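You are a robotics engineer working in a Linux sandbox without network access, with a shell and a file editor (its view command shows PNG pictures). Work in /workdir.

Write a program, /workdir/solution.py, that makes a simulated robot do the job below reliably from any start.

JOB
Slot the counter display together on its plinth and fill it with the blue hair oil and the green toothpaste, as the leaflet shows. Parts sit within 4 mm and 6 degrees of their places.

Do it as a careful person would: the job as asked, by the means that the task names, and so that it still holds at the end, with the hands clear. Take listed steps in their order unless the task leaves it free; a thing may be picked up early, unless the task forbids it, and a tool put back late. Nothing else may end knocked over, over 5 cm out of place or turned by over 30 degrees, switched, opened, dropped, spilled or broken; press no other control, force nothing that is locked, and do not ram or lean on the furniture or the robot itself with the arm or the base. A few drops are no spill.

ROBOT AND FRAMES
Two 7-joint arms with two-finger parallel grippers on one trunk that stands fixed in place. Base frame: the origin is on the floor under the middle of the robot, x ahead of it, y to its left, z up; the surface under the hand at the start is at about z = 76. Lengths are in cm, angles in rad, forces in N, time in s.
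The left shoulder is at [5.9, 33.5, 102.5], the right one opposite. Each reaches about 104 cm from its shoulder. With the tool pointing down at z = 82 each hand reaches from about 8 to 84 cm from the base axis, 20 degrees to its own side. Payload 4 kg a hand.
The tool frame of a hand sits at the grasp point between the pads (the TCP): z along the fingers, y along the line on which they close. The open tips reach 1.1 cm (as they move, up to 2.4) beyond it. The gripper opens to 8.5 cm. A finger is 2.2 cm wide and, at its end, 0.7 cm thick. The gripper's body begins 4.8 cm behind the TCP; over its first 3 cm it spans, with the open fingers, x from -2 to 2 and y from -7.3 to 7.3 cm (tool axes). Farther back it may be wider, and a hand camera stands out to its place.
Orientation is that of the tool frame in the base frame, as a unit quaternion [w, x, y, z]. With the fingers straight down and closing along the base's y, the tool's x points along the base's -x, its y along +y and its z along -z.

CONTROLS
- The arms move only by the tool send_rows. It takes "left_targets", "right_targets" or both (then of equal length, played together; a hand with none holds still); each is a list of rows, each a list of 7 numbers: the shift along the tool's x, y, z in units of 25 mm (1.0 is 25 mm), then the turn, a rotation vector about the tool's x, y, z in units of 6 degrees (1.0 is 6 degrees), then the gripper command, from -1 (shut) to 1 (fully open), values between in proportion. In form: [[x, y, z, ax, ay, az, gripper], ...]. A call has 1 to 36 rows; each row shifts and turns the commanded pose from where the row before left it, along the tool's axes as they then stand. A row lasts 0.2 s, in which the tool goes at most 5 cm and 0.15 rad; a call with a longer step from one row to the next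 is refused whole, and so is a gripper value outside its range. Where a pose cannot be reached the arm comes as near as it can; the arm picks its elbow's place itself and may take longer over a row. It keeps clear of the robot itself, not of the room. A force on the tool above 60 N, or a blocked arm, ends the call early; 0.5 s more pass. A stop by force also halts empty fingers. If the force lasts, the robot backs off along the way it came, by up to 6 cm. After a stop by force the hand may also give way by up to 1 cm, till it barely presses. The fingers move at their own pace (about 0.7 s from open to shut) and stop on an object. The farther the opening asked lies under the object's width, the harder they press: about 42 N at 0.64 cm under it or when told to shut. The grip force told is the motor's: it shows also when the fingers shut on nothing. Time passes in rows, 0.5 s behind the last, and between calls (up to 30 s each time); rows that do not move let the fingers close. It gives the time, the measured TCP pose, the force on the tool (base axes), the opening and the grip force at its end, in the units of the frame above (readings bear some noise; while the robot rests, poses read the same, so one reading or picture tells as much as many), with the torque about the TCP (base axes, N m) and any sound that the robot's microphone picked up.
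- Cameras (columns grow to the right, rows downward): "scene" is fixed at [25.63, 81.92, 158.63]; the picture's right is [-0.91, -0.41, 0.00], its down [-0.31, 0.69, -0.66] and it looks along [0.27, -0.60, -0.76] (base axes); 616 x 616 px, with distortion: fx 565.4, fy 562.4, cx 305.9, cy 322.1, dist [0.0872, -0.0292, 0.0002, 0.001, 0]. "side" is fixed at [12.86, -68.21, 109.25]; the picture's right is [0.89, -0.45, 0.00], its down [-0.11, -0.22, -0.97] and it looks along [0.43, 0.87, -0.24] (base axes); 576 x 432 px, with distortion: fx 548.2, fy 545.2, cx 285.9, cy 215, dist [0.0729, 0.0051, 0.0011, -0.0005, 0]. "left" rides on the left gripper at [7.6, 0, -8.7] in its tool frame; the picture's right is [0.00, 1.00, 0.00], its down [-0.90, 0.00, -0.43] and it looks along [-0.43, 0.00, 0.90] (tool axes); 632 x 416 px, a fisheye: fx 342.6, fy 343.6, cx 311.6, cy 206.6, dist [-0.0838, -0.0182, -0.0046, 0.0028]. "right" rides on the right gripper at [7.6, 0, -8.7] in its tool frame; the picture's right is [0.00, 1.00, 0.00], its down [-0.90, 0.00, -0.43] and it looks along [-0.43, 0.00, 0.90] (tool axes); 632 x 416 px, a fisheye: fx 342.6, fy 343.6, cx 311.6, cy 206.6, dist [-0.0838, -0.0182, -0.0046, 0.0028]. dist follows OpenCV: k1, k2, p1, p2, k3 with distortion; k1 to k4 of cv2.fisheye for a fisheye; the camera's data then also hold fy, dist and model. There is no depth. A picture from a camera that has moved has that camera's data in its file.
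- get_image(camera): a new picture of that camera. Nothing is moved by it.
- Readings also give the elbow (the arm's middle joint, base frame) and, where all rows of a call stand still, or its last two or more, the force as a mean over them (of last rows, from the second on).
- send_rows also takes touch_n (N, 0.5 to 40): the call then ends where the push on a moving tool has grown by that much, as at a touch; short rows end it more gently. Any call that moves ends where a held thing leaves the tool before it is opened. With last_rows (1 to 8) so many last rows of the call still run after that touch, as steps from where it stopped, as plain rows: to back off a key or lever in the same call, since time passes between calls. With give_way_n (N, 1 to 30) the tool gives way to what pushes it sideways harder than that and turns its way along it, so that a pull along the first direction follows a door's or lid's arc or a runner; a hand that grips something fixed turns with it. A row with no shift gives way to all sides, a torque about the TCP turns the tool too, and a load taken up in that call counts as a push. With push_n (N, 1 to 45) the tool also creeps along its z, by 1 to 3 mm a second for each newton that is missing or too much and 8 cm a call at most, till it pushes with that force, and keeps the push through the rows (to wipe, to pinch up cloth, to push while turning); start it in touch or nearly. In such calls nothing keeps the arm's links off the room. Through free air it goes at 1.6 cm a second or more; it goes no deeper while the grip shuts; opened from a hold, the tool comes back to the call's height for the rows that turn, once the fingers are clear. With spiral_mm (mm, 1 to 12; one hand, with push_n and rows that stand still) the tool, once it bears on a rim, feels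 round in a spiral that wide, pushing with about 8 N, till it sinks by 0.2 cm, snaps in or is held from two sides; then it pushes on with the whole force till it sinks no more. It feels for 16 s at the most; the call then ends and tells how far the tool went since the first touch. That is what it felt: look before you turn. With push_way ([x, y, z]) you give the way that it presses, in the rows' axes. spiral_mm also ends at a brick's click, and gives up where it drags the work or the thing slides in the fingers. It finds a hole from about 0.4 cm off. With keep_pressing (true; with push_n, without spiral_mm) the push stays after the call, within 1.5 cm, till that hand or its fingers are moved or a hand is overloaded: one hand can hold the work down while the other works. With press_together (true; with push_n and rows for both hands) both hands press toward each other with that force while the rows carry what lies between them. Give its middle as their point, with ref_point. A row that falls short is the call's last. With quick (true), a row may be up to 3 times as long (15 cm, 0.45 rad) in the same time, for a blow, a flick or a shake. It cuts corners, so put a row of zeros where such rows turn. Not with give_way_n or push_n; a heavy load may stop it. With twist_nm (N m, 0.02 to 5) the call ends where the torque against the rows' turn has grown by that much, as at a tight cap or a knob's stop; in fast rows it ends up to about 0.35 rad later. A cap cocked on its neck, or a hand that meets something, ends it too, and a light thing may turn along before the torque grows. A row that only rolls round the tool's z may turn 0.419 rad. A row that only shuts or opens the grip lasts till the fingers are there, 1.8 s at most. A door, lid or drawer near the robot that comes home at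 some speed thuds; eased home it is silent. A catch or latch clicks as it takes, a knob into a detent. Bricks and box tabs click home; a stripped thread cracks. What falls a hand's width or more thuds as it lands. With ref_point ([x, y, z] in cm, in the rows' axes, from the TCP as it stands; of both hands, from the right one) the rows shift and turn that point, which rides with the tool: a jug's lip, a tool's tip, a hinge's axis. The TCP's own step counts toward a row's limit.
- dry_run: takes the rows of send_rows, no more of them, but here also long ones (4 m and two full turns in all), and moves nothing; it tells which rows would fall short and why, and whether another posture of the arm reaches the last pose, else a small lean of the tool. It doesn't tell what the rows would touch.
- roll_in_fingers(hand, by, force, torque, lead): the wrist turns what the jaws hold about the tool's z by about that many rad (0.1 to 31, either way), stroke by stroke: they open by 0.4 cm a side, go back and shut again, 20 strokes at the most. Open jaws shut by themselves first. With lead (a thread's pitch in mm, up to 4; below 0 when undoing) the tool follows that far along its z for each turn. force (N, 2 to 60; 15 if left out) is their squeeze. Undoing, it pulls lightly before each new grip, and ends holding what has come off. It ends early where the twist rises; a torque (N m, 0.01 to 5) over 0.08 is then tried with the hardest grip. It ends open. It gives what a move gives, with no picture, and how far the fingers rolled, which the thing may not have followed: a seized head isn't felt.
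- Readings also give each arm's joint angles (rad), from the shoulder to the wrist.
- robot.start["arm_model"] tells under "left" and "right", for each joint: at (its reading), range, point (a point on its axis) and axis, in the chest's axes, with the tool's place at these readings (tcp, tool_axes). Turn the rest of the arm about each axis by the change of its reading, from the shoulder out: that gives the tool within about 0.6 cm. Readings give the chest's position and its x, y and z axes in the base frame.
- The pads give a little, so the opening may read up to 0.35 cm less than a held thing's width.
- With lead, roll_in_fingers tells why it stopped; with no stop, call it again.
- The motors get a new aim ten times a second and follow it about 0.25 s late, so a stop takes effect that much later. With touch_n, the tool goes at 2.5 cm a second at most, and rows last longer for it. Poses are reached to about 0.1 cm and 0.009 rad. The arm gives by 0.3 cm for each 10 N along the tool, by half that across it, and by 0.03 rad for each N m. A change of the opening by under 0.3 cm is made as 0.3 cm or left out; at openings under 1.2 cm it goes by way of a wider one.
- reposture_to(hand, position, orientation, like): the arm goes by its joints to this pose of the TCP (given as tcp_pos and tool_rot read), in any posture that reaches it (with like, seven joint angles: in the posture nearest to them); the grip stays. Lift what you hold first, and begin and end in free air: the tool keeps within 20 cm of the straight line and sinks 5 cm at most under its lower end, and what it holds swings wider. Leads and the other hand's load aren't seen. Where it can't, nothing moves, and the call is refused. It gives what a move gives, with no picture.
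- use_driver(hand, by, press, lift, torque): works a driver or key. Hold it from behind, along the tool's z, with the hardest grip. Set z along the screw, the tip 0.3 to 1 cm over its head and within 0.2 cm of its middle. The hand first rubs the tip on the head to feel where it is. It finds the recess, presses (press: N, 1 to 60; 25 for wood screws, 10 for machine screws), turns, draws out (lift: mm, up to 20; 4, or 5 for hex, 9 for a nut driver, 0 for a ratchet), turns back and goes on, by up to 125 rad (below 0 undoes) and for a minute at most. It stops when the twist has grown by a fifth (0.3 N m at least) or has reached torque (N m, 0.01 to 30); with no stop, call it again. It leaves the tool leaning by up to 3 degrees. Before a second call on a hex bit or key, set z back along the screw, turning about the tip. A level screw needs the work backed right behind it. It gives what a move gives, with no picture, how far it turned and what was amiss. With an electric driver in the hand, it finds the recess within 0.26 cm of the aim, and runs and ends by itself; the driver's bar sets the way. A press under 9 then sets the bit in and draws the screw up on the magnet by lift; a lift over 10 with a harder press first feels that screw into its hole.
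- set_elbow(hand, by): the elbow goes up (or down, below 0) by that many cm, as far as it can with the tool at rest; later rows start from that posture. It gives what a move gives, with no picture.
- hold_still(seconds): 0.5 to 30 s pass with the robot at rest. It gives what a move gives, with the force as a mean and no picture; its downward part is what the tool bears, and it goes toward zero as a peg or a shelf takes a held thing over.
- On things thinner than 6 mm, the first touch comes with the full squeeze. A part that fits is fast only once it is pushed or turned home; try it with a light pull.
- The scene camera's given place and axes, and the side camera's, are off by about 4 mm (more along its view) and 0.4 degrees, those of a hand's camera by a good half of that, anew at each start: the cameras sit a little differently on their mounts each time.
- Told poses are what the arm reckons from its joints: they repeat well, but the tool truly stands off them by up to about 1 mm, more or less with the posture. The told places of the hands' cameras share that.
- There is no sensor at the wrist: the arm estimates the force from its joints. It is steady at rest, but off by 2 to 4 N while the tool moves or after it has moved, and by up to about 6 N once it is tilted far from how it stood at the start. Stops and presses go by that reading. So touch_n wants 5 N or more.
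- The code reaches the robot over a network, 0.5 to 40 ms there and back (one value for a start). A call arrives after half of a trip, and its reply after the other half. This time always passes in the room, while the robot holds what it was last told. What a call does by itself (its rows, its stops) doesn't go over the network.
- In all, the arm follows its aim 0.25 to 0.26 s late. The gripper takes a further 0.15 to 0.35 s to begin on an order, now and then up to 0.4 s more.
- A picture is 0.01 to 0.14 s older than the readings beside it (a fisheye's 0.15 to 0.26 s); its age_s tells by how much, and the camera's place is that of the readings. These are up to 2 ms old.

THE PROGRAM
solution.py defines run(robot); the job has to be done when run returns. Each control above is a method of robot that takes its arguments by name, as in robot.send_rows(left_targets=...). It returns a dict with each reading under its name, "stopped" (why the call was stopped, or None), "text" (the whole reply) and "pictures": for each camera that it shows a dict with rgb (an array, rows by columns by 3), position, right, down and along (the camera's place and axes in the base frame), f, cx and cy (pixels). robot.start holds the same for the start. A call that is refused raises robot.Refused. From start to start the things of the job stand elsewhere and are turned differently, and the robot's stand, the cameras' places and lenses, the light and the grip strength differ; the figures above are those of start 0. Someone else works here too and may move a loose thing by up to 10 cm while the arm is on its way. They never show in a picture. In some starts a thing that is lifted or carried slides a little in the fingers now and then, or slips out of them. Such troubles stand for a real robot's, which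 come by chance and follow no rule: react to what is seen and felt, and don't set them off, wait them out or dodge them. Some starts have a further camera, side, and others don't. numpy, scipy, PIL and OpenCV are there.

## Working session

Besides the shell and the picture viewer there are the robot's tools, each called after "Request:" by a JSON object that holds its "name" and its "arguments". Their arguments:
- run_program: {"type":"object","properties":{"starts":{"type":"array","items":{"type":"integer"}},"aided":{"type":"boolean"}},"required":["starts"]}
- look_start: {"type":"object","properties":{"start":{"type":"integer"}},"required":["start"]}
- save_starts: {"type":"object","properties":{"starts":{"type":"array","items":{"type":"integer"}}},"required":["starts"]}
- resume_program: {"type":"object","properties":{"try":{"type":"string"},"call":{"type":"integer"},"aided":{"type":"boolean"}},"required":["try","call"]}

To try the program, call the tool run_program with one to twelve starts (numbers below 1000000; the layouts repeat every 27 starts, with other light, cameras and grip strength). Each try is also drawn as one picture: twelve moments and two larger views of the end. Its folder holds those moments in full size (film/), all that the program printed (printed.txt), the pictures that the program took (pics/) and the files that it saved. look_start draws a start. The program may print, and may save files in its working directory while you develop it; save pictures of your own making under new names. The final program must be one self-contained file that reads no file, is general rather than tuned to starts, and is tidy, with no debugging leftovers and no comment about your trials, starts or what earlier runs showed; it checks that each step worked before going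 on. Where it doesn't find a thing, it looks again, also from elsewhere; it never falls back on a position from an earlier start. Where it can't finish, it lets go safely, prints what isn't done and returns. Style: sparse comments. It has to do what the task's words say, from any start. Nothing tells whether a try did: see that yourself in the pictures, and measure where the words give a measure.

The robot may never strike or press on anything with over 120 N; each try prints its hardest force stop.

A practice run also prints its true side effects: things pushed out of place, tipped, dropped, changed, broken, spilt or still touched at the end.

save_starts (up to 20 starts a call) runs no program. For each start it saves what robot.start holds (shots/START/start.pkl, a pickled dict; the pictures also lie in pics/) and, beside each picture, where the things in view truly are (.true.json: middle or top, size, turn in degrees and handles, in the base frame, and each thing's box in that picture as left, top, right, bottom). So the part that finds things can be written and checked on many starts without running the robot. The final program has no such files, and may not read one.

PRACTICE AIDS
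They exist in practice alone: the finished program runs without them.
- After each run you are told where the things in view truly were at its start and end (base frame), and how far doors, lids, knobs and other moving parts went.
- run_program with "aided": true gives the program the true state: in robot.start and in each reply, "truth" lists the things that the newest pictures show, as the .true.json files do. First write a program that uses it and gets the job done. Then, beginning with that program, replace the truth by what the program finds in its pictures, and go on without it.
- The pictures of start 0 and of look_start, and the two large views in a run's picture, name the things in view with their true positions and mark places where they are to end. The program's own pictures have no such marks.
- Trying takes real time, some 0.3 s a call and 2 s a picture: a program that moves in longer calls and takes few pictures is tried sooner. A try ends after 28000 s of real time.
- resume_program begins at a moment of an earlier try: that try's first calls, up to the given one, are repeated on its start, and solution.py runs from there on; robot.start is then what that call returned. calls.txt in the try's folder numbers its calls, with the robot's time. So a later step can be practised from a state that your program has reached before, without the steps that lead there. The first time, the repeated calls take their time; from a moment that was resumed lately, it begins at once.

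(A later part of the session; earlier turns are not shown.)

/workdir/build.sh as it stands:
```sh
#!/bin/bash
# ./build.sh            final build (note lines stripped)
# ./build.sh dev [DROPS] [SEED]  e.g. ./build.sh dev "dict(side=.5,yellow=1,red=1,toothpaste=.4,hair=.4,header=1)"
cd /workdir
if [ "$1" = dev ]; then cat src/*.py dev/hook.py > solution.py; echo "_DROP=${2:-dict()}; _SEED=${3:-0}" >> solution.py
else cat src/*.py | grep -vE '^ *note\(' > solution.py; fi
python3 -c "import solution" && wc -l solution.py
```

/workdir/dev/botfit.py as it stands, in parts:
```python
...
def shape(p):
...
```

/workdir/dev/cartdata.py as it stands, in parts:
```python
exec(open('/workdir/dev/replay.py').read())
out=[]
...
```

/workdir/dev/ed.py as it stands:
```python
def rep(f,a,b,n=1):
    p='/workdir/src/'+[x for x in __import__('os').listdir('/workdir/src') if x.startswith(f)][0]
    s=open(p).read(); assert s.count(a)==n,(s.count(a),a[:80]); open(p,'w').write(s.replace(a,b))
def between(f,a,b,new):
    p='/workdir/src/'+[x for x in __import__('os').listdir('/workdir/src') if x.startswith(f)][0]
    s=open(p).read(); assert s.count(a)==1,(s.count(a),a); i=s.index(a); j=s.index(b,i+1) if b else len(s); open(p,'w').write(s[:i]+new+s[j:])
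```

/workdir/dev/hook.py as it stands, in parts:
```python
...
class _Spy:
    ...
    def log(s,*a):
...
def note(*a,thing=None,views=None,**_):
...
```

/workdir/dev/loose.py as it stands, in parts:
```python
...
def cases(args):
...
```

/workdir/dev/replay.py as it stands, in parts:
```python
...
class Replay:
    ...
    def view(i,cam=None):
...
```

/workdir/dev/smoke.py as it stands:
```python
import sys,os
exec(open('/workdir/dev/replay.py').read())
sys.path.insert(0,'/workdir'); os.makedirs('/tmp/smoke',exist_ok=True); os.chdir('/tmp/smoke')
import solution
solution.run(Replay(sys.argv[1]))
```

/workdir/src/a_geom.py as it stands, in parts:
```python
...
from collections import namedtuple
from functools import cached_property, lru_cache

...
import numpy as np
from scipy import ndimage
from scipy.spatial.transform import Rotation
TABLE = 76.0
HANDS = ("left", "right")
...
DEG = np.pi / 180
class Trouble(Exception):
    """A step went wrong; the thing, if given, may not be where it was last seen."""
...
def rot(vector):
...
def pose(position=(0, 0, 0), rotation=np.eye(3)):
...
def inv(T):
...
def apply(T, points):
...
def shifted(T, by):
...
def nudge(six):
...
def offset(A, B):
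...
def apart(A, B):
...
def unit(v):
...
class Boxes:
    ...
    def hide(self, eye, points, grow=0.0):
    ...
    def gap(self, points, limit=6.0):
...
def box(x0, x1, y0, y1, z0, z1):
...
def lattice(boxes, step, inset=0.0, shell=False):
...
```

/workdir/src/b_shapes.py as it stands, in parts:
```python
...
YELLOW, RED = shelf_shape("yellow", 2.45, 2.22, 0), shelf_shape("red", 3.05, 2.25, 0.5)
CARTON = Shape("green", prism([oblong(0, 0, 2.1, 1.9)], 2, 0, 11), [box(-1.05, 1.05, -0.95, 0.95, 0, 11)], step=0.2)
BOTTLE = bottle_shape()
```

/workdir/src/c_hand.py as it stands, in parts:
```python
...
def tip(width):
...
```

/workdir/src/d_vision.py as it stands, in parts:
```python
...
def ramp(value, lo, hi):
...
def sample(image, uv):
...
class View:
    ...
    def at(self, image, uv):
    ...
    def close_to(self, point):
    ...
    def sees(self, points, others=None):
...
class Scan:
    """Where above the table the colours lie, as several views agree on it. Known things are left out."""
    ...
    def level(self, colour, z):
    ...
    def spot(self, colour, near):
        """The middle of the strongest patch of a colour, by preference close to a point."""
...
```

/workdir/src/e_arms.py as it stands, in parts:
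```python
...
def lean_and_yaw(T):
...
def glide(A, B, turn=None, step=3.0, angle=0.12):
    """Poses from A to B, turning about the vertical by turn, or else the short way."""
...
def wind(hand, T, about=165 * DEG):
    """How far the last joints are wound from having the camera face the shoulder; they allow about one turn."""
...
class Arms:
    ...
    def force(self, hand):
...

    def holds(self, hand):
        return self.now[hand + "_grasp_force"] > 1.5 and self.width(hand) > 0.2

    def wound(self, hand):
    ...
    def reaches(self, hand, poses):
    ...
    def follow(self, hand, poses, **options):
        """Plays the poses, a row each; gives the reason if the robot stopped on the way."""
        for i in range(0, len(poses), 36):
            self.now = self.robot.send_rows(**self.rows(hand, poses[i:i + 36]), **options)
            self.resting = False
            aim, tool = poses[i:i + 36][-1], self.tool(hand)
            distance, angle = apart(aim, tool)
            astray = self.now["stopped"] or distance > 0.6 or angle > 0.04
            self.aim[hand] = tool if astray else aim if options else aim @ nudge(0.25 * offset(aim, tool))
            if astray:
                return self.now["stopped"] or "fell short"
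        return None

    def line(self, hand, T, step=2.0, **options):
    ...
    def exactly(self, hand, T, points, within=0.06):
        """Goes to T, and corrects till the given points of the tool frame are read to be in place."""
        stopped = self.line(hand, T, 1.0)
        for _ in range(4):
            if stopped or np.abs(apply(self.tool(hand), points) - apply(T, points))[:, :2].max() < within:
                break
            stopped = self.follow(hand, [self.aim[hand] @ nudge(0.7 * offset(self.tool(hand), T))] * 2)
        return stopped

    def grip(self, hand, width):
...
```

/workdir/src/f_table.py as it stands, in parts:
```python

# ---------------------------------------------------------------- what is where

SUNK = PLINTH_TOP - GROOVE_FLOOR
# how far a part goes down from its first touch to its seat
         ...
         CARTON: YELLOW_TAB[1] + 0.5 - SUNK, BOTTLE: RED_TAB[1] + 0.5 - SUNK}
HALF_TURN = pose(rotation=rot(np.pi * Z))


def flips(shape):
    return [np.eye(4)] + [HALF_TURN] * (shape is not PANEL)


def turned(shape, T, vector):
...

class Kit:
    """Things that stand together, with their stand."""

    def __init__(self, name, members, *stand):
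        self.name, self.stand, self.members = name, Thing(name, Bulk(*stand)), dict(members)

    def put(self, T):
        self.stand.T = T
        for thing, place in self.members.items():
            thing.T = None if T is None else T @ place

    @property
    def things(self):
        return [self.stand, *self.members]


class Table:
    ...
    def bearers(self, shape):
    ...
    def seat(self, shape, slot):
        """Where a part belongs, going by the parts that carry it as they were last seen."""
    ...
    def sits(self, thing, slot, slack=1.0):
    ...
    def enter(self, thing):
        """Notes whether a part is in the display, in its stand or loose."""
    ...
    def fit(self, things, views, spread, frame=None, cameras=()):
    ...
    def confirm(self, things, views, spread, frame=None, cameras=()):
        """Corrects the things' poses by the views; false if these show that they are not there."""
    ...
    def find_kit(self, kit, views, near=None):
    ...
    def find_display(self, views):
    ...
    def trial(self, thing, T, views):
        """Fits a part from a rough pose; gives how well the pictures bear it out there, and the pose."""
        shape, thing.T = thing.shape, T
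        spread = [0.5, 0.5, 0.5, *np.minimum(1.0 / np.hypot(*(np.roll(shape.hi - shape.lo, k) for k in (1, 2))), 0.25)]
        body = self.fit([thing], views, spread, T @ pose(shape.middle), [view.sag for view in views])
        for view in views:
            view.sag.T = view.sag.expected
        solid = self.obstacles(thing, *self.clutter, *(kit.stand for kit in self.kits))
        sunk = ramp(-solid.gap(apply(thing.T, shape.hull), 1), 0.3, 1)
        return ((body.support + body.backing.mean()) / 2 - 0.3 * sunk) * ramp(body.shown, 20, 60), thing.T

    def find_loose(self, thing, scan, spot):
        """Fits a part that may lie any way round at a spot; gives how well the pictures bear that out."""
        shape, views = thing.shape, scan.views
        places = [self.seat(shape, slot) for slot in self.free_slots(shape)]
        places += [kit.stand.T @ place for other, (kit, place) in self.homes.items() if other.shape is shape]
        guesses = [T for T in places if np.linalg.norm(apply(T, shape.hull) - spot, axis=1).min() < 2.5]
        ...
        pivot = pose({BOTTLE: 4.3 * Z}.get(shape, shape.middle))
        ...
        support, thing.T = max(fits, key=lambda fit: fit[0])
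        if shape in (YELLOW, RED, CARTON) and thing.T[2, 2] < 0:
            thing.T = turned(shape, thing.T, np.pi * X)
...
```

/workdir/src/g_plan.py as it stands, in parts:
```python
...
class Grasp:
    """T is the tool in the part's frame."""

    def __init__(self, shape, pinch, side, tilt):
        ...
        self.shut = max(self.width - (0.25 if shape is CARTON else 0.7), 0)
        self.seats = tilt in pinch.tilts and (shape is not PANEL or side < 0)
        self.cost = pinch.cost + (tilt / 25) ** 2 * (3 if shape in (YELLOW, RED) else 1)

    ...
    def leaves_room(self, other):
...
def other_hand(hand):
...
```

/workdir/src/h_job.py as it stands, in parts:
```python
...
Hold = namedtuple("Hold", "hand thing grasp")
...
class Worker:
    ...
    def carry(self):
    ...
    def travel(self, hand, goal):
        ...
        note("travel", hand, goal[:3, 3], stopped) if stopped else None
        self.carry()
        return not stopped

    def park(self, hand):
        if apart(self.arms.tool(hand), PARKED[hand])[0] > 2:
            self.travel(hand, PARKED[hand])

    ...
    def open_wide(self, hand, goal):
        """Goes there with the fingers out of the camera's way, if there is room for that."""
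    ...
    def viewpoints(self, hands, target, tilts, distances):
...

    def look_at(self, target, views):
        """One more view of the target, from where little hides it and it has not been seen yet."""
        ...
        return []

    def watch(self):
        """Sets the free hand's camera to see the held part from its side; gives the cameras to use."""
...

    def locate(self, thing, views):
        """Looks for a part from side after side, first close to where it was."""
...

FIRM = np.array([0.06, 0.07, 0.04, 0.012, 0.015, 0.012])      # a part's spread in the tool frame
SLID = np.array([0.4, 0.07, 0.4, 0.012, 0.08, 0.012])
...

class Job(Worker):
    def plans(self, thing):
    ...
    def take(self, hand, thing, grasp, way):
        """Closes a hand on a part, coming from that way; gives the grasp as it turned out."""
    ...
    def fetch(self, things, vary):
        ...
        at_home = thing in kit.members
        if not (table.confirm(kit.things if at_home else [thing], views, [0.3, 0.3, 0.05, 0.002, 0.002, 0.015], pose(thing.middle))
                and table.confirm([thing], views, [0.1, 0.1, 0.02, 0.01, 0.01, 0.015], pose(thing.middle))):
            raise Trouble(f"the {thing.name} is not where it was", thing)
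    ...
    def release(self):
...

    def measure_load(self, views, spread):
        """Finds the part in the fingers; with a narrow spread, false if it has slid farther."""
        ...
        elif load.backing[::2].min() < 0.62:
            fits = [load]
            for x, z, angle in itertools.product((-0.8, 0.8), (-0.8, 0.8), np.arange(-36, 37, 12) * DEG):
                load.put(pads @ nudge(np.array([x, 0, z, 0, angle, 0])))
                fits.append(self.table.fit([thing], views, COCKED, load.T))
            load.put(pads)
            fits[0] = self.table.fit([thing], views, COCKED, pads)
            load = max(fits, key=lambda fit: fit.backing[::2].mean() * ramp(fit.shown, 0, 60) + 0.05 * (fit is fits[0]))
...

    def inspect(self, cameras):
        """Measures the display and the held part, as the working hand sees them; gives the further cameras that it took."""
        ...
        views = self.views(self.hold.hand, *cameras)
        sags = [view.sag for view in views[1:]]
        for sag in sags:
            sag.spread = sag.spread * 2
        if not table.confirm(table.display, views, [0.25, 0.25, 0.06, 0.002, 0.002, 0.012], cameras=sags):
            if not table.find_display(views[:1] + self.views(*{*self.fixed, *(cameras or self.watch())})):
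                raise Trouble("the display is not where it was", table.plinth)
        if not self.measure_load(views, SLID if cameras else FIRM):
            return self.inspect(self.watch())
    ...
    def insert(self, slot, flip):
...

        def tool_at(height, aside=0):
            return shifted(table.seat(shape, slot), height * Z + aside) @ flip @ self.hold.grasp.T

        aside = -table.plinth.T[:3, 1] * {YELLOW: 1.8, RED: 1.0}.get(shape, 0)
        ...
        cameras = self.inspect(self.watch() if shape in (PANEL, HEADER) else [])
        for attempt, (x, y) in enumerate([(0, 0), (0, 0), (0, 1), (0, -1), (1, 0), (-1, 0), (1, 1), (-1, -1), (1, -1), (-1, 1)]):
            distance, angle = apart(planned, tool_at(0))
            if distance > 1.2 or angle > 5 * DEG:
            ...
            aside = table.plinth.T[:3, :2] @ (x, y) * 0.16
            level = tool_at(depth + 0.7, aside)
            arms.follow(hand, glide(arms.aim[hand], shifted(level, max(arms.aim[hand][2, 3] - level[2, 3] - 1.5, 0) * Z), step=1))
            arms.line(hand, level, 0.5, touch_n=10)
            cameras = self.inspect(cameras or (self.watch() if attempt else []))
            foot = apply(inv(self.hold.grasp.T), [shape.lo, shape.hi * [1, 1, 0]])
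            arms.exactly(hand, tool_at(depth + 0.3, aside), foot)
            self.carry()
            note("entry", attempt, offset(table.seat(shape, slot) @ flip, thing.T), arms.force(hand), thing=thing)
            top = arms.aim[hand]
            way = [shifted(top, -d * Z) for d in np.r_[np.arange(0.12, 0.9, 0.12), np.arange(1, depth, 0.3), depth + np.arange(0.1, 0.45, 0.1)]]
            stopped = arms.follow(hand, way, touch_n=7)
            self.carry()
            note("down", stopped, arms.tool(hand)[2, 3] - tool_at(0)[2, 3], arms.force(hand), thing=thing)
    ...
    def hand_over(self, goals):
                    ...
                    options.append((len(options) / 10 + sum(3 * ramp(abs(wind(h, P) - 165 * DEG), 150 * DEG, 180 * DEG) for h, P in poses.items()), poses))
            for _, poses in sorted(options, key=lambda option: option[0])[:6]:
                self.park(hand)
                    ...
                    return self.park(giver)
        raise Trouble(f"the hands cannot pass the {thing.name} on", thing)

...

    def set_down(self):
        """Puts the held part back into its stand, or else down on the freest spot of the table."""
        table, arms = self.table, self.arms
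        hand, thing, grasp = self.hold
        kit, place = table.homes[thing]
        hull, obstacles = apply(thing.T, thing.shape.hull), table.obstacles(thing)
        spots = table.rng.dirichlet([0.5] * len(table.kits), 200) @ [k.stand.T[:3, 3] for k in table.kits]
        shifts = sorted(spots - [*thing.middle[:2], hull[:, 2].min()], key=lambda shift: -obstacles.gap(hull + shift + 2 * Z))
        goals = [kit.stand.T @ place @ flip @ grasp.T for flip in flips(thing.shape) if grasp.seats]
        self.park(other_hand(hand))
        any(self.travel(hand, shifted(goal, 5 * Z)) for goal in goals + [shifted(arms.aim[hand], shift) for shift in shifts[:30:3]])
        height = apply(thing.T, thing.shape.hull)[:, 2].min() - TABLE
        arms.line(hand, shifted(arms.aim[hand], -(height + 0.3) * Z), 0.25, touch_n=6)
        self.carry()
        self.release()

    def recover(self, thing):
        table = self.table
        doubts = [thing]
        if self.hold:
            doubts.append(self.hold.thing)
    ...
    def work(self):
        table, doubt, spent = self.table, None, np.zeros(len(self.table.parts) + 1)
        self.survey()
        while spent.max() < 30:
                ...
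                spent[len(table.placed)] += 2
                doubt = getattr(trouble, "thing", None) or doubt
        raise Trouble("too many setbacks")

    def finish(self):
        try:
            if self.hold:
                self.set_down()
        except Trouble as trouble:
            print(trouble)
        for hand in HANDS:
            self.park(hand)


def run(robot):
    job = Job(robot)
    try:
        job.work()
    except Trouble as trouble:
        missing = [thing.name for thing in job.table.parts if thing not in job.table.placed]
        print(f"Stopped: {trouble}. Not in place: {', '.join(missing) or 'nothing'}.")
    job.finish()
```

```bash
cd /workdir && cp -r src /tmp/src_v2 && for r in 10_3 11_5 11_6 11_7 11_16; do python3 dev/lg.py $r 100 3000 | grep -v "other arm" | grep -B2 -E "^[0-9]+ meet" | grep dry| cut -c1-110; done; cat > /tmp/e.py <<'E'
import sys; sys.path.insert(0,'/workdir/dev')
from ed import *
# --- arms
rep('e','''    def holds(self, hand):''','''    def presses(self, hand):
        return np.linalg.norm(self.force(hand)) > 12

    def holds(self, hand):''')
rep('e','''            astray = self.now["stopped"] or distance > 0.6 or angle > 0.04
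            self.aim[hand] = tool if astray else aim if options else aim @ nudge(0.25 * offset(aim, tool))
            if astray:
                return self.now["stopped"] or "fell short"
''','''            astray = self.now["stopped"] or (distance > 0.6 or angle > 0.04) and not self.presses(hand)
            self.aim[hand] = tool if astray else aim if options or self.presses(hand) else aim @ nudge(0.25 * offset(aim, tool))
            if astray:
                return self.now["stopped"] or "fell short"
''')
# --- grasp hinge
rep('g','''        self.seats = tilt''','''        self.hinge = {BOTTLE: Z, CARTON: 0 * Z}.get(shape, np.cross(y, np.eye(3)[np.argmin(shape.hi - shape.lo)]))
        self.seats = tilt''')
rep('g','''    """T is the tool in the part's frame."""''','''    """T is the tool in the part's frame. A round part, or a plate held by its edges, can roll about the hinge."""''')
# --- travel
rep('h','''        self.carry()
        return not stopped
''','''        self.carry()
        if poses and (self.arms.now["stopped"] or self.arms.presses(hand)):
            self.arms.line(hand, shifted(self.arms.tool(hand), 5 * Z), 1.0)
            raise Trouble(f"something is in the way of the {hand} hand", self.table.plinth)
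        return not stopped
''')
between('h','FIRM = np.array','class Job','''FIRM = np.array([0.06, 0.07, 0.05, 0.012, 0.015, 0.012])      # a part's spread between the pads
SLID = np.array([0.4, 0.08, 0.4, 0.015, 0.08, 0.012])


''')
between('h','    def measure_load','    def inspect','''    def measure_load(self, views, firm=False):
        """Finds the part in the fingers; if it is taken to be firm there, false when it has slid."""
        hand, thing, grasp = self.hold
        tool, spread = self.arms.tool(hand), FIRM if firm else SLID
        hinge = grasp.hinge @ grasp.T[:3, :3]
        if hinge.any():
            spread = np.r_[spread[:5], 0.025 if firm else 0.12]
        pads = tool @ pose((0, 0, tip(grasp.width) - 1.2), rot(np.arctan2(hinge[0], hinge[2]) * Y))
        load = self.table.fit([thing], views, spread, pads)
        note("load", offset(pads, load.T), load.support, load.shown, load.backing[::2], thing=thing, views=views)
        if firm:
            if load.shown > 20 and (load.backing[::2].min() < 0.4 or (np.abs(offset(pads, load.T)) > 3 * spread).any()):
                load.put(pads)
                return False
        elif load.backing[::2].min() < 0.62:
            fits = [load]
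            for x, z, angle in itertools.product((-0.8, 0.8), (-1.6, 0, 1.6), np.arange(-36, 37, 12) * DEG):
                load.put(pads @ nudge(np.array([x, 0, z, 0, angle, 0])))
                fits.append(self.table.fit([thing], views, spread, load.T))
                load.put(fits[0].T)
            load = max(fits, key=lambda fit: fit.backing[::2].mean() * ramp(fit.shown, 0, 60) + 0.08 * (fit is fits[0]))
            load.put(load.T)
            note("load wide", offset(pads, load.T), load.support, load.shown, load.backing[::2], thing=thing, views=views)
            if load.backing[::2].mean() < (0.45 if load is fits[0] else 0.55):
                load.put(pads)
                raise Trouble(f"lost sight of the {thing.name} in the fingers", thing)
        self.hold = Hold(hand, thing, grasp.at(inv(thing.T) @ tool))
        return True

''')
rep('h','''            fits = [load]
            for x, z, angle in itertools.product((-0.8, 0.8), (-1.6, 0, 1.6), np.arange(-36, 37, 12) * DEG):
                load.put(pads @ nudge(np.array([x, 0, z, 0, angle, 0])))
                fits.append(self.table.fit([thing], views, spread, load.T))
                load.put(fits[0].T)
''','''            fits = [load]
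            for x, z, angle in itertools.product((-0.8, 0.8), (-1.6, 0, 1.6), np.arange(-36, 37, 12) * DEG):
                slid = pads @ nudge(np.array([x, 0, z, 0, angle, 0]))
                thing.T = slid @ inv(pads) @ tool @ inv(grasp.T)
                fits.append(self.table.fit([thing], views, spread, slid))
''')
rep('h','self.measure_load(views, SLID if cameras else FIRM)','self.measure_load(views, firm=not cameras)')
rep('h','''        for attempt, (x, y) in enumerate([(0, 0), (0, 0), (0, 1), (0, -1), (1, 0), (-1, 0), (1, 1), (-1, -1), (1, -1), (-1, 1)]):
''','''        twists = [Z, -Z] * (shape is BOTTLE)
        for attempt, (x, y, twist) in enumerate([0 * X, 0 * X, *twists, Y, -Y, X, -X, X + Y, -X - Y, X - Y, Y - X]):
''')
rep('h','''        def tool_at(height, aside=0):
            return shifted(table.seat(shape, slot), height * Z + aside) @ flip @ self.hold.grasp.T
''','''        def tool_at(height, aside=0, twist=0):
            return shifted(table.seat(shape, slot), aside) @ pose(height * Z, rot(twist * Z)) @ flip @ self.hold.grasp.T
''')
rep('h','''            level = tool_at(depth + 0.7, aside)
            arms.follow(hand, glide(arms.aim[hand], shifted(level, max(arms.aim[hand][2, 3] - level[2, 3] - 1.5, 0) * Z), step=1))
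            arms.line(hand, level, 0.5, touch_n=10)
''','''            level = tool_at(depth + 0.7, aside)
            over = shifted(level, max(arms.aim[hand][2, 3] - level[2, 3] - 1.5, 0) * Z)
            if arms.follow(hand, glide(arms.aim[hand], over, step=0.5) + glide(over, level, step=0.5), touch_n=10):
                self.carry()
                note("touched above")
                arms.line(hand, shifted(arms.aim[hand], Z), 0.5)
                touches += 1
                if touches > 1:
                    raise Trouble(f"something is in the way of the {thing.name}", thing)
                cameras = self.inspect(cameras or self.watch())
                continue
''')
rep('h','''        twists = [Z, -Z] * (shape is BOTTLE)
''','''        twists, touches = [Z, -Z] * (shape is BOTTLE), 0
''')
rep('h','arms.exactly(hand, tool_at(depth + 0.3, aside), foot)','arms.exactly(hand, tool_at(depth + 0.3, aside, twist * 6 * DEG), foot)')
between('h','''            for _, poses in sorted(options, key=lambda option: option[0])[:6]:''','        raise Trouble(f"the hands cannot','''            for _, poses in sorted(options, key=lambda option: option[0])[:3]:
                self.park(hand)
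                note("meet", hand, taker.contact, taker.T[:3, 2], taker.seats, poses[giver][:3, 3], poses[giver][:3, 2], poses[hand][:3, 2])
                if not (self.travel(giver, poses[giver]) and self.open_wide(hand, poses[hand])):
                    continue
                views = self.views(hand, giver, *self.fixed)
                self.measure_load(views)
                table.confirm([thing], views, np.repeat([0.1, 0.01], 3), pose(thing.middle), [view.sag for view in views[1:]])
                T = thing.T @ taker.T
                distance, angle = apart(poses[hand] @ pose(6 * Z), T)
                if distance > 1.5 or angle > 8 * DEG or distance > 0.5 and not self.hold.grasp.leaves_room(taker):
                    return self.park(hand)
                if arms.reaches(hand, glide(arms.aim[hand], T)):
                    self.hold = Hold(hand, thing, self.take(hand, thing, taker, -T[:3, 2]))
                    arms.grip(giver, grasp.open)
                    arms.line(giver, arms.aim[giver] @ pose(-7 * Z), 1.0)
                    return self.park(giver)
''')
between('h','    def set_down','    def recover','''    def set_down(self):
        """Puts the held part back into its stand, or else flat on the freest spot of the table."""
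        table, arms = self.table, self.arms
        hand, thing, grasp = self.hold
        kit, place = table.homes[thing]
        R = rot(-lean_and_yaw(arms.aim[hand])[0]) @ thing.T[:3, :3]
        up = max((*R.T, *-R.T), key=lambda way: way[2] + 0.3 * (shape.hi - shape.lo).min() / (np.abs(way @ R) @ (shape.hi - shape.lo)))
        flat = pose(rotation=rot(unit(np.cross(up, Z)) * np.arccos(min(up[2], 1))) @ R) @ pose(-shape.middle)
        hull, obstacles = apply(flat, shape.hull), table.obstacles(thing)
        spots = table.rng.dirichlet([0.5] * len(table.kits), 200) @ [k.stand.T[:3, 3] for k in table.kits] - hull[:, 2].min() * Z
        goals = [kit.stand.T @ place @ flip for flip in flips(shape) if grasp.seats]
        goals += [shifted(flat, spot) for spot in sorted(spots, key=lambda spot: -obstacles.gap(hull + spot + 3 * Z))[:30:3]]
        self.park(other_hand(hand))
        any(self.travel(hand, shifted(goal @ grasp.T, 5 * Z)) for goal in goals)
        height = apply(thing.T, shape.hull)[:, 2].min() - TABLE
        arms.line(hand, shifted(arms.aim[hand], -(height + 0.3) * Z), 0.25, touch_n=6)
        self.carry()
        self.release()

''')
rep('h','''        kit, place = table.homes[thing]
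        R = rot''','''        shape, (kit, place) = thing.shape, table.homes[thing]
        R = rot''')
rep('h','''        up = max((*R.T, *-R.T), key=lambda way: way[2] + 0.3 * (shape.hi - shape.lo).min() / (np.abs(way @ R) @ (shape.hi - shape.lo)))
''','''        up = max((*R.T, *-R.T), key=lambda way: way[2])
''')
rep('h','''        table, doubt, spent = self.table, None, np.zeros(len(self.table.parts) + 1)
''','''        table, doubt, last, spent = self.table, None, None, np.zeros(len(self.table.parts) + 1)
''')
rep('h','''                doubt = getattr(trouble, "thing", None) or doubt
''','''                doubt = getattr(trouble, "thing", None) or doubt or (table.plinth if str(trouble) == last else None)
                last = str(trouble)
''')
rep('h','''        if not (table.confirm(kit.things if at_home else [thing], views, [0.3, 0.3, 0.05, 0.002, 0.002, 0.015], pose(thing.middle))
''','''        if not (table.confirm(kit.things if at_home else [thing], views, [0.3, 0.3, 0.05, 0.002, 0.002, 0.015 if at_home else 0.05], pose(thing.middle))
''')
E
python3 /tmp/e.py
```

```text
(no output)
```

```bash
cd /workdir && cat > /tmp/e.py <<'E'
import sys; sys.path.insert(0,'/workdir/dev')
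from ed import *
rep('e','if stopped or np.abs(apply','if stopped or self.presses(hand) or np.abs(apply')
rep('f','''class Kit:''','''def lookalikes(T):
    """The poses in which a carton has much the same outline."""
    return [turned(CARTON, turned(CARTON, T, end * X), quarter * np.pi / 2 * Z) for end in (0, np.pi) for quarter in range(4)]


class Kit:''')
rep('f','''        if shape in (YELLOW, RED, CARTON) and''','''        if shape in (YELLOW, RED) and''')
s=open('/workdir/src/f_table.py').read()
s+='''
    def read_print(self, carton, views):
        """Turns a carton's pose the right way round, by the broad and the thin line of print on its wide faces."""
        across, others = np.arange(-16, 17) * 0.05, self.obstacles(carton, *self.clutter)
        lines = ndimage.gaussian_filter1d((np.abs(across + 0.23) < 0.25) + 0.8 * (np.abs(across - 0.4) < 0.13), 1.3)[3:-3]
        face = np.array([[(x, -1, z) for x in across] for z in np.arange(3.7, 7.3, 0.15)])
        poses, votes = lookalikes(carton.T), np.zeros(8)
        for (k, T), view in itertools.product(enumerate(poses), views):
            uv, seen = view.sees(apply(T, face), others)
            if view.focal[0] * facing(T, view.T[:3, 3]) > 7 and seen.all(1).sum() > 8:
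                profile = np.log(sample(view.image, uv[seen.all(1)]).mean((0, 2)) + 5)
                shifts = np.lib.stride_tricks.sliding_window_view(profile, len(lines))
                votes[k] += ramp((unit(signal.detrend(shifts)) @ unit(signal.detrend(lines))).max(), 0.8, 0.97)
        carton.T = poses[votes.argmax()]
        note("print", votes, thing=carton)
        return abs(votes[:4].sum() - votes[4:].sum()) > 0.9
'''
open('/workdir/src/f_table.py','w').write(s)
rep('f','''class Kit:''','''def facing(T, eye):
    """How large a carton's front looks from the eye."""
    way = eye - apply(T, CARTON.middle - Y)
    return -way @ T[:3, 1] / (way @ way)


class Kit:''')
between('h','    def look_at','    def watch','''    def view_from_best(self, options):
        for _, hand, T in sorted(options, key=lambda option: -option[0])[:30:2]:
            self.park(other_hand(hand))
            if self.open_wide(hand, T):
                return self.views(hand)
        return []

    def look_at(self, target, views):
        """One more view of the target, from where little hides it and it has not been seen yet."""
        sights = [unit(target - view.T[:3, 3]) for view in views if view.close_to(target)]
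        obstacles, marks, options = self.table.obstacles(), target + lattice([box(-4, 4, -4, 4, 0, 2)], 2), []
        for hand, T, eye in self.viewpoints(HANDS, target, (-12, 5, 20), (31,)):
            fresh = min([0.7] + [np.linalg.norm(unit(target - eye) - sight) for sight in sights])
            effort = abs(wind(hand, T) - self.arms.wound(hand)) + apart(self.arms.aim[hand], T)[0] / 25
            options.append((fresh * (1.2 - obstacles.hide(eye, marks).mean()) - 0.03 * effort, hand, T))
        return self.view_from_best(options)

    def surround(self, target, views, count):
        for _ in range(count - sum(view.close_to(target) for view in views)):
            views += self.look_at(target, views)

''')
between('h','    def locate','\n\n# ------','''    def orient(self, carton, before, views):
        """Tells which way round a carton lies: as before if it has hardly turned, or else by its print."""
        carton.T = min(lookalikes(carton.T), key=lambda T: apart(before, T)[1])
        if apart(before, carton.T)[1] < 25 * DEG and carton.T[2, 2] > 0.9:
            return
        obstacles = self.table.obstacles(carton)
        for face in sorted(lookalikes(carton.T)[:4], key=lambda T: T[2, 1]):
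            if self.table.read_print(carton, views):
                return
            marks = apply(face, [(0, -1.2, z) for z in (4, 5, 6, 7)])
            options = [(facing(face, eye) * (1 - obstacles.hide(eye, marks).mean()), hand, T)
                       for hand, T, eye in self.viewpoints(HANDS, carton.middle, (-12, 5, 20, 35), (22, 28))]
            views += self.view_from_best([option for option in options if option[0] > 0.012])
        self.table.read_print(carton, views)

    def still_in_kit(self, thing, views):
        table, kit = self.table, self.table.homes[thing][0]
        if thing not in kit.members:
            return False
        self.surround(thing.middle, views, 3)
        if not table.confirm(kit.things, views, NUDGED, cameras=sags(views)):
            if not (table.find_kit(kit, views, kit.stand.T[:3, 3]) and table.confirm(kit.things, views, NUDGED, cameras=sags(views))):
                return False
        if not table.confirm([thing], views, SEATED):
            return False
        table.enter(thing)
        return True

    def locate(self, thing, views):
        """Looks for a part from side after side, first close to where it was."""
        if self.still_in_kit(thing, views):
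            return
        table, before, near = self.table, thing.T, thing.middle
        target = np.r_[near[:2], TABLE + 3]
        elsewhere = sorted((np.array([x, y, TABLE + 6]) for x in (42, 62) for y in (-25, 0, 25, 50)), key=lambda p: np.linalg.norm(p - near))
        thing.T, looks = None, 0
        table.enter(thing)
        while elsewhere and looks < 6:
            views += self.look_at(target, views)
            self.surround(target, views, 2)
            scan = Scan(views, table.scene + table.clutter)
            target = scan.spot(thing.shape.colour, near)
            note("spot", target)
            if target is None:
                target = elsewhere.pop(0)
                continue
            looks += 1
            if looks > 1 and table.find_loose(thing, scan, target) > 0.76 - 0.04 * looks:
                if thing.shape is CARTON:
                    self.orient(thing, before, views)
                return table.enter(thing)
            thing.T = None
        thing.T = before
        raise Trouble(f"could not find the {thing.name}", thing)

    def review(self, views):
        """Checks the display and each part in it."""
        table = self.table
        self.surround(table.plinth.middle + 4 * Z, views, 3)
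        if not (table.confirm(table.display, views, NUDGED, cameras=sags(views)) or table.find_display(views)):
            raise Trouble("could not find the display", table.plinth)
        for thing in list(table.placed)[::-1]:
            loaded = any(thing in table.bearers(other.shape) for other in table.placed)
            if not (loaded or table.confirm([thing], views, SEATED) and table.sits(thing, table.placed[thing])):
                self.locate(thing, views)
''')
rep('f','''HALF_TURN = pose(rotation=rot(np.pi * Z))
''','''HALF_TURN = pose(rotation=rot(np.pi * Z))
# how far a pose may be off, along and about its axes
NUDGED = (0.25, 0.25, 0.06, 0.002, 0.002, 0.013)
SEATED = (0.1, 0.1, 0.04, 0.01, 0.01, 0.012)
''')
rep('f','''def flips(shape):''','''def sags(views):
    return [view.sag for view in views]


def flips(shape):''')
rep('f','T @ pose(shape.middle), [view.sag for view in views])','T @ pose(shape.middle), sags(views))')
rep('h','pose(thing.middle), [view.sag for view in views[1:]])','pose(thing.middle), sags(views[1:]))')
rep('h','''        sags = [view.sag for view in views[1:]]
        for sag in sags:
''','''        for sag in sags(views[1:]):
''')
rep('h','table.confirm(table.display, views, [0.25, 0.25, 0.06, 0.002, 0.002, 0.012], cameras=sags):','table.confirm(table.display, views, NUDGED, cameras=sags(views[1:])):')
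rep('h','table.confirm([thing], views, [0.1, 0.1, 0.02, 0.01, 0.01, 0.015], pose(thing.middle))','table.confirm([thing], views, SEATED, pose(thing.middle))')
between('h','    def finish',None,'''    def finish(self):
        steps = [self.set_down] * bool(self.hold) + [partial(self.park, hand) for hand in HANDS]
        for step in steps:
            try:
                step()
            except (Trouble, self.robot.Refused) as trouble:
                print(trouble)


def run(robot):
    job = Job(robot)
    try:
        job.work()
    except (Trouble, robot.Refused) as trouble:
        missing = [thing.name for thing in job.table.parts if thing not in job.table.placed]
        print(f"Stopped: {trouble}. Not in place: {', '.join(missing) or 'nothing'}.")
    job.finish()
''')
rep('a','import cached_property, lru_cache','import cached_property, lru_cache, partial')
rep('a','from scipy import ndimage','from scipy import ndimage, signal')
E
python3 /tmp/e.py && ./build.sh dev && time python3 dev/smoke.py 10_2; tail -n 30 /tmp/smoke/log.txt | cut -c1-200
```

```text
1846 solution.py
CRASH ~~~~~~~~~~~~^^^^^
  File "<string>", line 27, in call
Done: diverged at 75: hold_still vs send_rows

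[74 t149 p15] Traceback (most recent call last):
  File "/workdir/solution.py", line 1840, in run
    _run(spy); _final()
    ~~~~^^^^^
  File "/workdir/solution.py", line 1747, in run
    job.work()
    ~~~~~~~~^^
  File "/workdir/solution.py", line 1721, in work
    self.deliver()
    ~~~~~~~~~~~~^^
  File "/workdir/solution.py", line 1676, in deliver
    return self.insert(slot, put.flip)
           ~~~~~~~~~~~^^^^^^^^^^^^^^^^
  File "/workdir/solution.py", line 1608, in insert
    cameras = self.inspect(cameras or (self.watch() if attempt else []))
  File "/workdir/solution.py", line 1562, in inspect
    views = self.views(self.hold.hand, *cameras)
  File "/workdir/solution.py", line 1301, in views
    self.arms.rest()
    ~~~~~~~~~~~~~~^^
  File "/workdir/solution.py", line 823, in rest
    self.now, self.resting = self.robot.hold_still(seconds=seconds), True
                             ~~~~~~~~~~~~~~~~~~~~~^^^^^^^^^^^^^^^^^
  File "/workdir/solution.py", line 1775, in call
    try: d=getattr(s.r,name)(**k)
           ~~~~~~~~~~~~~~~~~^^^^^
  File "<string>", line 27, in call
Done: diverged at 75: hold_still vs send_rows

[74 t149 p15] END real 29.02 cpu 40.38
real	0m33.121s
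user	0m39.121s
sys	0m1.719s
```

```bash
cd /workdir && cat > /tmp/t.py <<'E'
__name__='x'
exec(open('/workdir/dev/loose.py').read())
def note(*a,**k):
    if a[0]=='print': print('   ',a[1])
last={}
for run,n,s in cases(['10_3','11_5','11_6','11_7']):
    if s['thing'].shape is CARTON and s['thing'].T is not None:
        key=(run,*np.round(s['thing'].middle/3))
        if key in last: continue
        last[key]=1
        print(run,n,len(s['views']),s['thing'].middle,s['thing'].T[:3,2]); print('   ',s['tb'].read_print(s['thing'],s['views']))
E
python3 /tmp/t.py 2>&1 | tail -40; ./build.sh dev "dict(side=.5,yellow=.6,red=.6,header=1)"
```

```text
10_3 364 5 [ 68.523 -22.801  79.11 ] [-0.861  0.356  0.364]
    [0. 0. 0. 0. 2. 0. 0. 0.]
    True
11_5 259 5 [81.768  3.477 76.586] [ 0.21  -0.978  0.007]
    [0.    0.    0.    2.066 0.    0.    0.    0.   ]
    True
11_5 303 5 [67.001 33.563 80.826] [-0.616  0.158  0.772]
    [0. 0. 0. 0. 0. 0. 0. 0.]
    False
11_6 232 5 [52.345 23.356 87.097] [0.165 0.509 0.845]
    [0. 0. 0. 0. 0. 0. 0. 0.]
    False
11_6 301 5 [60.953  0.12  84.379] [0.027 0.028 0.999]
    [0. 0. 0. 0. 0. 0. 0. 0.]
    False
11_6 305 6 [60.917  0.207 82.097] [-0.005 -0.     1.   ]
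    [0. 0. 0. 0. 0. 0. 0. 0.]
    False
11_6 417 5 [53.834 14.393 76.861] [-0.412 -0.911  0.011]
    [0.    0.    0.    0.    0.    2.738 0.    0.   ]
    True
11_6 468 5 [44.004  4.845 77.444] [-0.957 -0.27   0.104]
    [0.    0.    0.    0.    0.    2.712 0.    0.   ]
    True
11_6 630 5 [61.467 -9.604 82.285] [-0.007 -0.008  1.   ]
    [0. 0. 0. 0. 0. 0. 0. 0.]
    False
11_6 637 6 [61.413 -9.523 84.79 ] [-0.    -0.008  1.   ]
    [0. 0. 0. 0. 0. 0. 0. 0.]
    False
11_7 364 5 [ 67.492 -14.533  82.105] [-0.008  0.009  1.   ]
    [0. 0. 0. 0. 0. 0. 0. 0.]
    False
1846 solution.py
```

Request:
{"name": "run_program", "arguments": {"starts": [8,11,19,24], "aided": true}}

```text
start 8: the program ran to its end; ended at 224 s after 118 calls; force stops 0; side effects: cd side0 is still touched; picture: runs/012_start8/film.png
truly, at the start (base frame, cm): display plinth middle [61.0, 16.6, 77.1], turned -95.0 degrees; blue side panel middle [63.6, 51.1, 84.8], turned -112.0 degrees; blue side panel middle [60.6, 43.6, 84.8], turned -112.0 degrees; red shelf middle [51.1, -12.0, 77.8], turned -94.0 degrees; yellow shelf middle [58.7, -12.5, 77.8], turned -94.0 degrees; header card middle [47.5, 44.8, 80.2], turned -86.0 degrees; blue hair oil bottle middle [68.5, -5.4, 81.8], turned -90.0 degrees; green toothpaste carton middle [74.5, -5.3, 82.1], turned -90.0 degrees; blue hair oil bottle middle [68.6, -10.2, 81.8], turned -90.0 degrees; green toothpaste carton middle [74.6, -10.1, 82.1], turned -90.0 degrees; blue hair oil bottle middle [68.6, -15.0, 81.8], turned -90.0 degrees; green toothpaste carton middle [74.6, -14.9, 82.1], turned -90.0 degrees; blue hair oil bottle middle [68.6, -19.8, 81.8], turned -90.0 degrees; green toothpaste carton middle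 [74.6, -19.7, 82.1], turned -90.0 degrees; blue hair oil bottle middle [68.6, -24.6, 81.8], turned -90.0 degrees; green toothpaste carton middle [74.6, -24.5, 82.1], turned -90.0 degrees
truly, at the end (base frame, cm): display plinth middle [60.9, 16.6, 77.1], turned -95.0 degrees; blue side panel middle [60.8, 52.6, 91.3], turned -113.0 degrees; blue side panel middle [59.8, 5.8, 84.8], turned -95.0 degrees; red shelf middle [51.1, -12.0, 77.8], turned -94.0 degrees; yellow shelf middle [58.7, -12.5, 77.8], turned -94.0 degrees; header card middle [47.5, 44.8, 80.2], turned -86.0 degrees; blue hair oil bottle middle [68.5, -5.4, 81.8], turned -90.0 degrees; green toothpaste carton middle [74.5, -5.3, 82.1], turned -90.0 degrees; blue hair oil bottle middle [68.6, -10.2, 81.8], turned -90.0 degrees; green toothpaste carton middle [74.6, -10.1, 82.1], turned -90.0 degrees; blue hair oil bottle middle [68.6, -15.0, 81.8], turned -90.0 degrees; green toothpaste carton middle [74.6, -14.9, 82.1], turned -90.0 degrees; blue hair oil bottle middle [68.6, -19.8, 81.8], turned -90.0 degrees; green toothpaste carton middle [74.6, -19.7, 82.1], turned -90.0 degrees; blue hair oil bottle middle [68.6, -24.6, 81.8], turned -90.0 degrees; green toothpaste carton middle [74.6, -24.5, 82.1], turned -90.0 degrees
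111: something is in the way of the left hand
115: something is in the way of the left hand
118: something is in the way of the left hand
CRASH                                                 ^^^^^^^^^^^^^^^^^^^^^^^^^^^^^
RuntimeError: 3 times

start 11: the program ran to its end; ended at 308 s after 183 calls; force stops 0; side effects: none; picture: runs/012_start11/film.png
truly, at the start (base frame, cm): display plinth middle [59.8, 10.0, 77.1], turned -109.0 degrees; blue side panel middle [62.8, 45.4, 84.8], turned -65.0 degrees; blue side panel middle [66.1, 38.1, 84.8], turned -65.0 degrees; red shelf middle [51.3, -20.1, 77.8], turned -79.0 degrees; yellow shelf middle [58.7, -18.7, 77.8], turned -79.0 degrees; header card middle [47.0, 41.3, 80.2], turned -91.0 degrees; blue hair oil bottle middle [70.8, -10.4, 81.8], turned -97.0 degrees; green toothpaste carton middle [76.8, -11.1, 82.1], turned -97.0 degrees; blue hair oil bottle middle [70.2, -15.1, 81.8], turned -97.0 degrees; green toothpaste carton middle [76.2, -15.9, 82.1], turned -97.0 degrees; blue hair oil bottle middle [69.6, -19.9, 81.8], turned -97.0 degrees; green toothpaste carton middle [75.6, -20.6, 82.1], turned -97.0 degrees; blue hair oil bottle middle [69.0, -24.6, 81.8], turned -97.0 degrees; green toothpaste carton middle [75.0, -25.4, 82.1], turned -97.0 degrees; blue hair oil bottle middle [68.4, -29.4, 81.8], turned -97.0 degrees; green toothpaste carton middle [74.4, -30.2, 82.1], turned -97.0 degrees
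truly, at the end (base frame, cm): display plinth middle [59.9, 10.0, 77.1], turned -108.0 degrees; blue side panel middle [65.7, 22.4, 76.3], turned -84.0 degrees; blue side panel middle [56.4, -0.2, 84.8], turned -108.0 degrees; red shelf middle [51.3, -20.1, 77.8], turned -79.0 degrees; yellow shelf middle [58.7, -18.7, 77.8], turned -79.0 degrees; header card middle [47.0, 41.3, 80.2], turned -91.0 degrees; blue hair oil bottle middle [70.8, -10.4, 81.8], turned -97.0 degrees; green toothpaste carton middle [76.8, -11.1, 82.1], turned -97.0 degrees; blue hair oil bottle middle [70.2, -15.1, 81.8], turned -97.0 degrees; green toothpaste carton middle [76.2, -15.9, 82.1], turned -97.0 degrees; blue hair oil bottle middle [69.6, -19.9, 81.8], turned -97.0 degrees; green toothpaste carton middle [75.6, -20.6, 82.1], turned -97.0 degrees; blue hair oil bottle middle [69.0, -24.6, 81.8], turned -97.0 degrees; green toothpaste carton middle [75.0, -25.4, 82.1], turned -97.0 degrees; blue hair oil bottle middle [68.4, -29.4, 81.8], turned -97.0 degrees; green toothpaste carton middle [74.4, -30.2, 82.1], turned -97.0 degrees
128: the side panel slipped out of the fingers
149: no arm can bring the side panel to its place
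166: no arm can bring the side panel to its place
183: no arm can bring the side panel to its place
CRASH                                                 ^^^^^^^^^^^^^^^^^^^^^^^^^^^^^
RuntimeError: 3 times

start 19: the program ran to its end; ended at 1355 s after 923 calls; force stops 0; side effects: none; picture: runs/012_start19/film.png
truly, at the start (base frame, cm): display plinth middle [59.6, 27.3, 77.1], turned -82.0 degrees; blue side panel middle [61.5, 56.5, 84.8], turned -94.0 degrees; blue side panel middle [60.9, 48.5, 84.8], turned -94.0 degrees; red shelf middle [45.8, -0.4, 77.8], turned -95.0 degrees; yellow shelf middle [53.4, -1.1, 77.8], turned -95.0 degrees; header card middle [46.2, 54.5, 80.2], turned -111.0 degrees; blue hair oil bottle middle [62.4, 6.8, 81.8], turned -87.0 degrees; green toothpaste carton middle [68.4, 7.1, 82.1], turned -87.0 degrees; blue hair oil bottle middle [62.6, 2.0, 81.8], turned -87.0 degrees; green toothpaste carton middle [68.6, 2.3, 82.1], turned -87.0 degrees; blue hair oil bottle middle [62.9, -2.8, 81.8], turned -87.0 degrees; green toothpaste carton middle [68.9, -2.5, 82.1], turned -87.0 degrees; blue hair oil bottle middle [63.1, -7.6, 81.8], turned -87.0 degrees; green toothpaste carton middle [69.1, -7.3, 82.1], turned -87.0 degrees; blue hair oil bottle middle [63.4, -12.4, 81.8], turned -87.0 degrees; green toothpaste carton middle [69.4, -12.1, 82.1], turned -87.0 degrees
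truly, at the end (base frame, cm): display plinth middle [59.6, 27.3, 77.1], turned -82.0 degrees; blue side panel middle [58.1, 38.0, 84.8], turned -82.0 degrees; blue side panel middle [61.1, 16.6, 84.8], turned -82.0 degrees; red shelf middle [56.4, 26.8, 81.4], turned -82.0 degrees; yellow shelf middle [61.3, 27.5, 83.4], turned -82.0 degrees; header card middle [64.8, 28.0, 92.8], turned -82.0 degrees; blue hair oil bottle middle [55.3, 34.3, 83.4], turned -82.0 degrees; green toothpaste carton middle [60.2, 35.0, 83.7], turned -82.0 degrees; blue hair oil bottle middle [55.9, 30.5, 83.4], turned -84.0 degrees; green toothpaste carton middle [60.8, 31.3, 83.7], turned -82.0 degrees; blue hair oil bottle middle [56.4, 26.7, 83.4], turned -83.0 degrees; green toothpaste carton middle [61.4, 27.5, 83.7], turned -82.0 degrees; blue hair oil bottle middle [57.0, 23.1, 83.4], turned -82.0 degrees; green toothpaste carton middle [61.9, 23.7, 83.7], turned 98.0 degrees; blue hair oil bottle middle [57.3, 19.3, 83.4], turned -82.0 degrees; green toothpaste carton middle [62.3, 20.1, 83.7], turned -82.0 degrees
110: the side panel slipped out of the fingers
265: the red shelf slipped out of the fingers
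379: lost sight of the toothpaste carton in the fingers
844: the header card slipped out of the fingers
placed 15 worst [.25 180.00]

start 24: the program ran to its end; ended at 1389 s after 875 calls; force stops 0; side effects: none; picture: runs/012_start24/film.png
truly, at the start (base frame, cm): display plinth middle [61.5, 23.6, 77.1], turned -94.0 degrees; blue side panel middle [64.3, 56.0, 84.8], turned -74.0 degrees; blue side panel middle [66.5, 48.3, 84.8], turned -74.0 degrees; red shelf middle [49.6, -9.4, 77.8], turned -85.0 degrees; yellow shelf middle [57.1, -8.8, 77.8], turned -85.0 degrees; header card middle [47.7, 52.2, 80.2], turned -101.0 degrees; blue hair oil bottle middle [68.0, -1.0, 81.8], turned -92.0 degrees; green toothpaste carton middle [74.0, -1.3, 82.1], turned -92.0 degrees; blue hair oil bottle middle [67.8, -5.8, 81.8], turned -92.0 degrees; green toothpaste carton middle [73.8, -6.1, 82.1], turned -92.0 degrees; blue hair oil bottle middle [67.6, -10.6, 81.8], turned -92.0 degrees; green toothpaste carton middle [73.6, -10.9, 82.1], turned -92.0 degrees; blue hair oil bottle middle [67.4, -15.4, 81.8], turned -92.0 degrees; green toothpaste carton middle [73.3, -15.7, 82.1], turned -92.0 degrees; blue hair oil bottle middle [67.1, -20.2, 81.8], turned -92.0 degrees; green toothpaste carton middle [73.1, -20.5, 82.1], turned -92.0 degrees
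truly, at the end (base frame, cm): display plinth middle [61.5, 23.6, 77.1], turned -94.0 degrees; blue side panel middle [62.1, 34.3, 84.8], turned -94.0 degrees; blue side panel middle [60.7, 12.8, 84.8], turned -94.0 degrees; red shelf middle [58.1, 23.8, 81.4], turned -94.0 degrees; yellow shelf middle [63.1, 23.5, 83.4], turned 86.0 degrees; header card middle [66.4, 23.2, 92.8], turned -94.0 degrees; blue hair oil bottle middle [58.5, 31.4, 83.4], turned 87.0 degrees; green toothpaste carton middle [63.7, 31.1, 83.7], turned -94.0 degrees; blue hair oil bottle middle [58.3, 27.6, 83.4], turned 87.0 degrees; green toothpaste carton middle [63.4, 27.4, 83.7], turned -94.0 degrees; blue hair oil bottle middle [58.1, 23.8, 83.4], turned -94.0 degrees; green toothpaste carton middle [63.1, 23.5, 83.7], turned -93.0 degrees; blue hair oil bottle middle [58.0, 19.9, 83.4], turned -94.0 degrees; green toothpaste carton middle [62.8, 19.7, 83.7], turned -94.0 degrees; blue hair oil bottle middle [57.7, 16.3, 83.4], turned -93.0 degrees; green toothpaste carton middle [62.6, 15.9, 83.7], turned -93.0 degrees
65: the side panel slipped out of the fingers
182: the side panel slipped out of the fingers
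312: the yellow shelf slipped out of the fingers
793: the header card slipped out of the fingers
placed 15 worst [.22 1.00]
```

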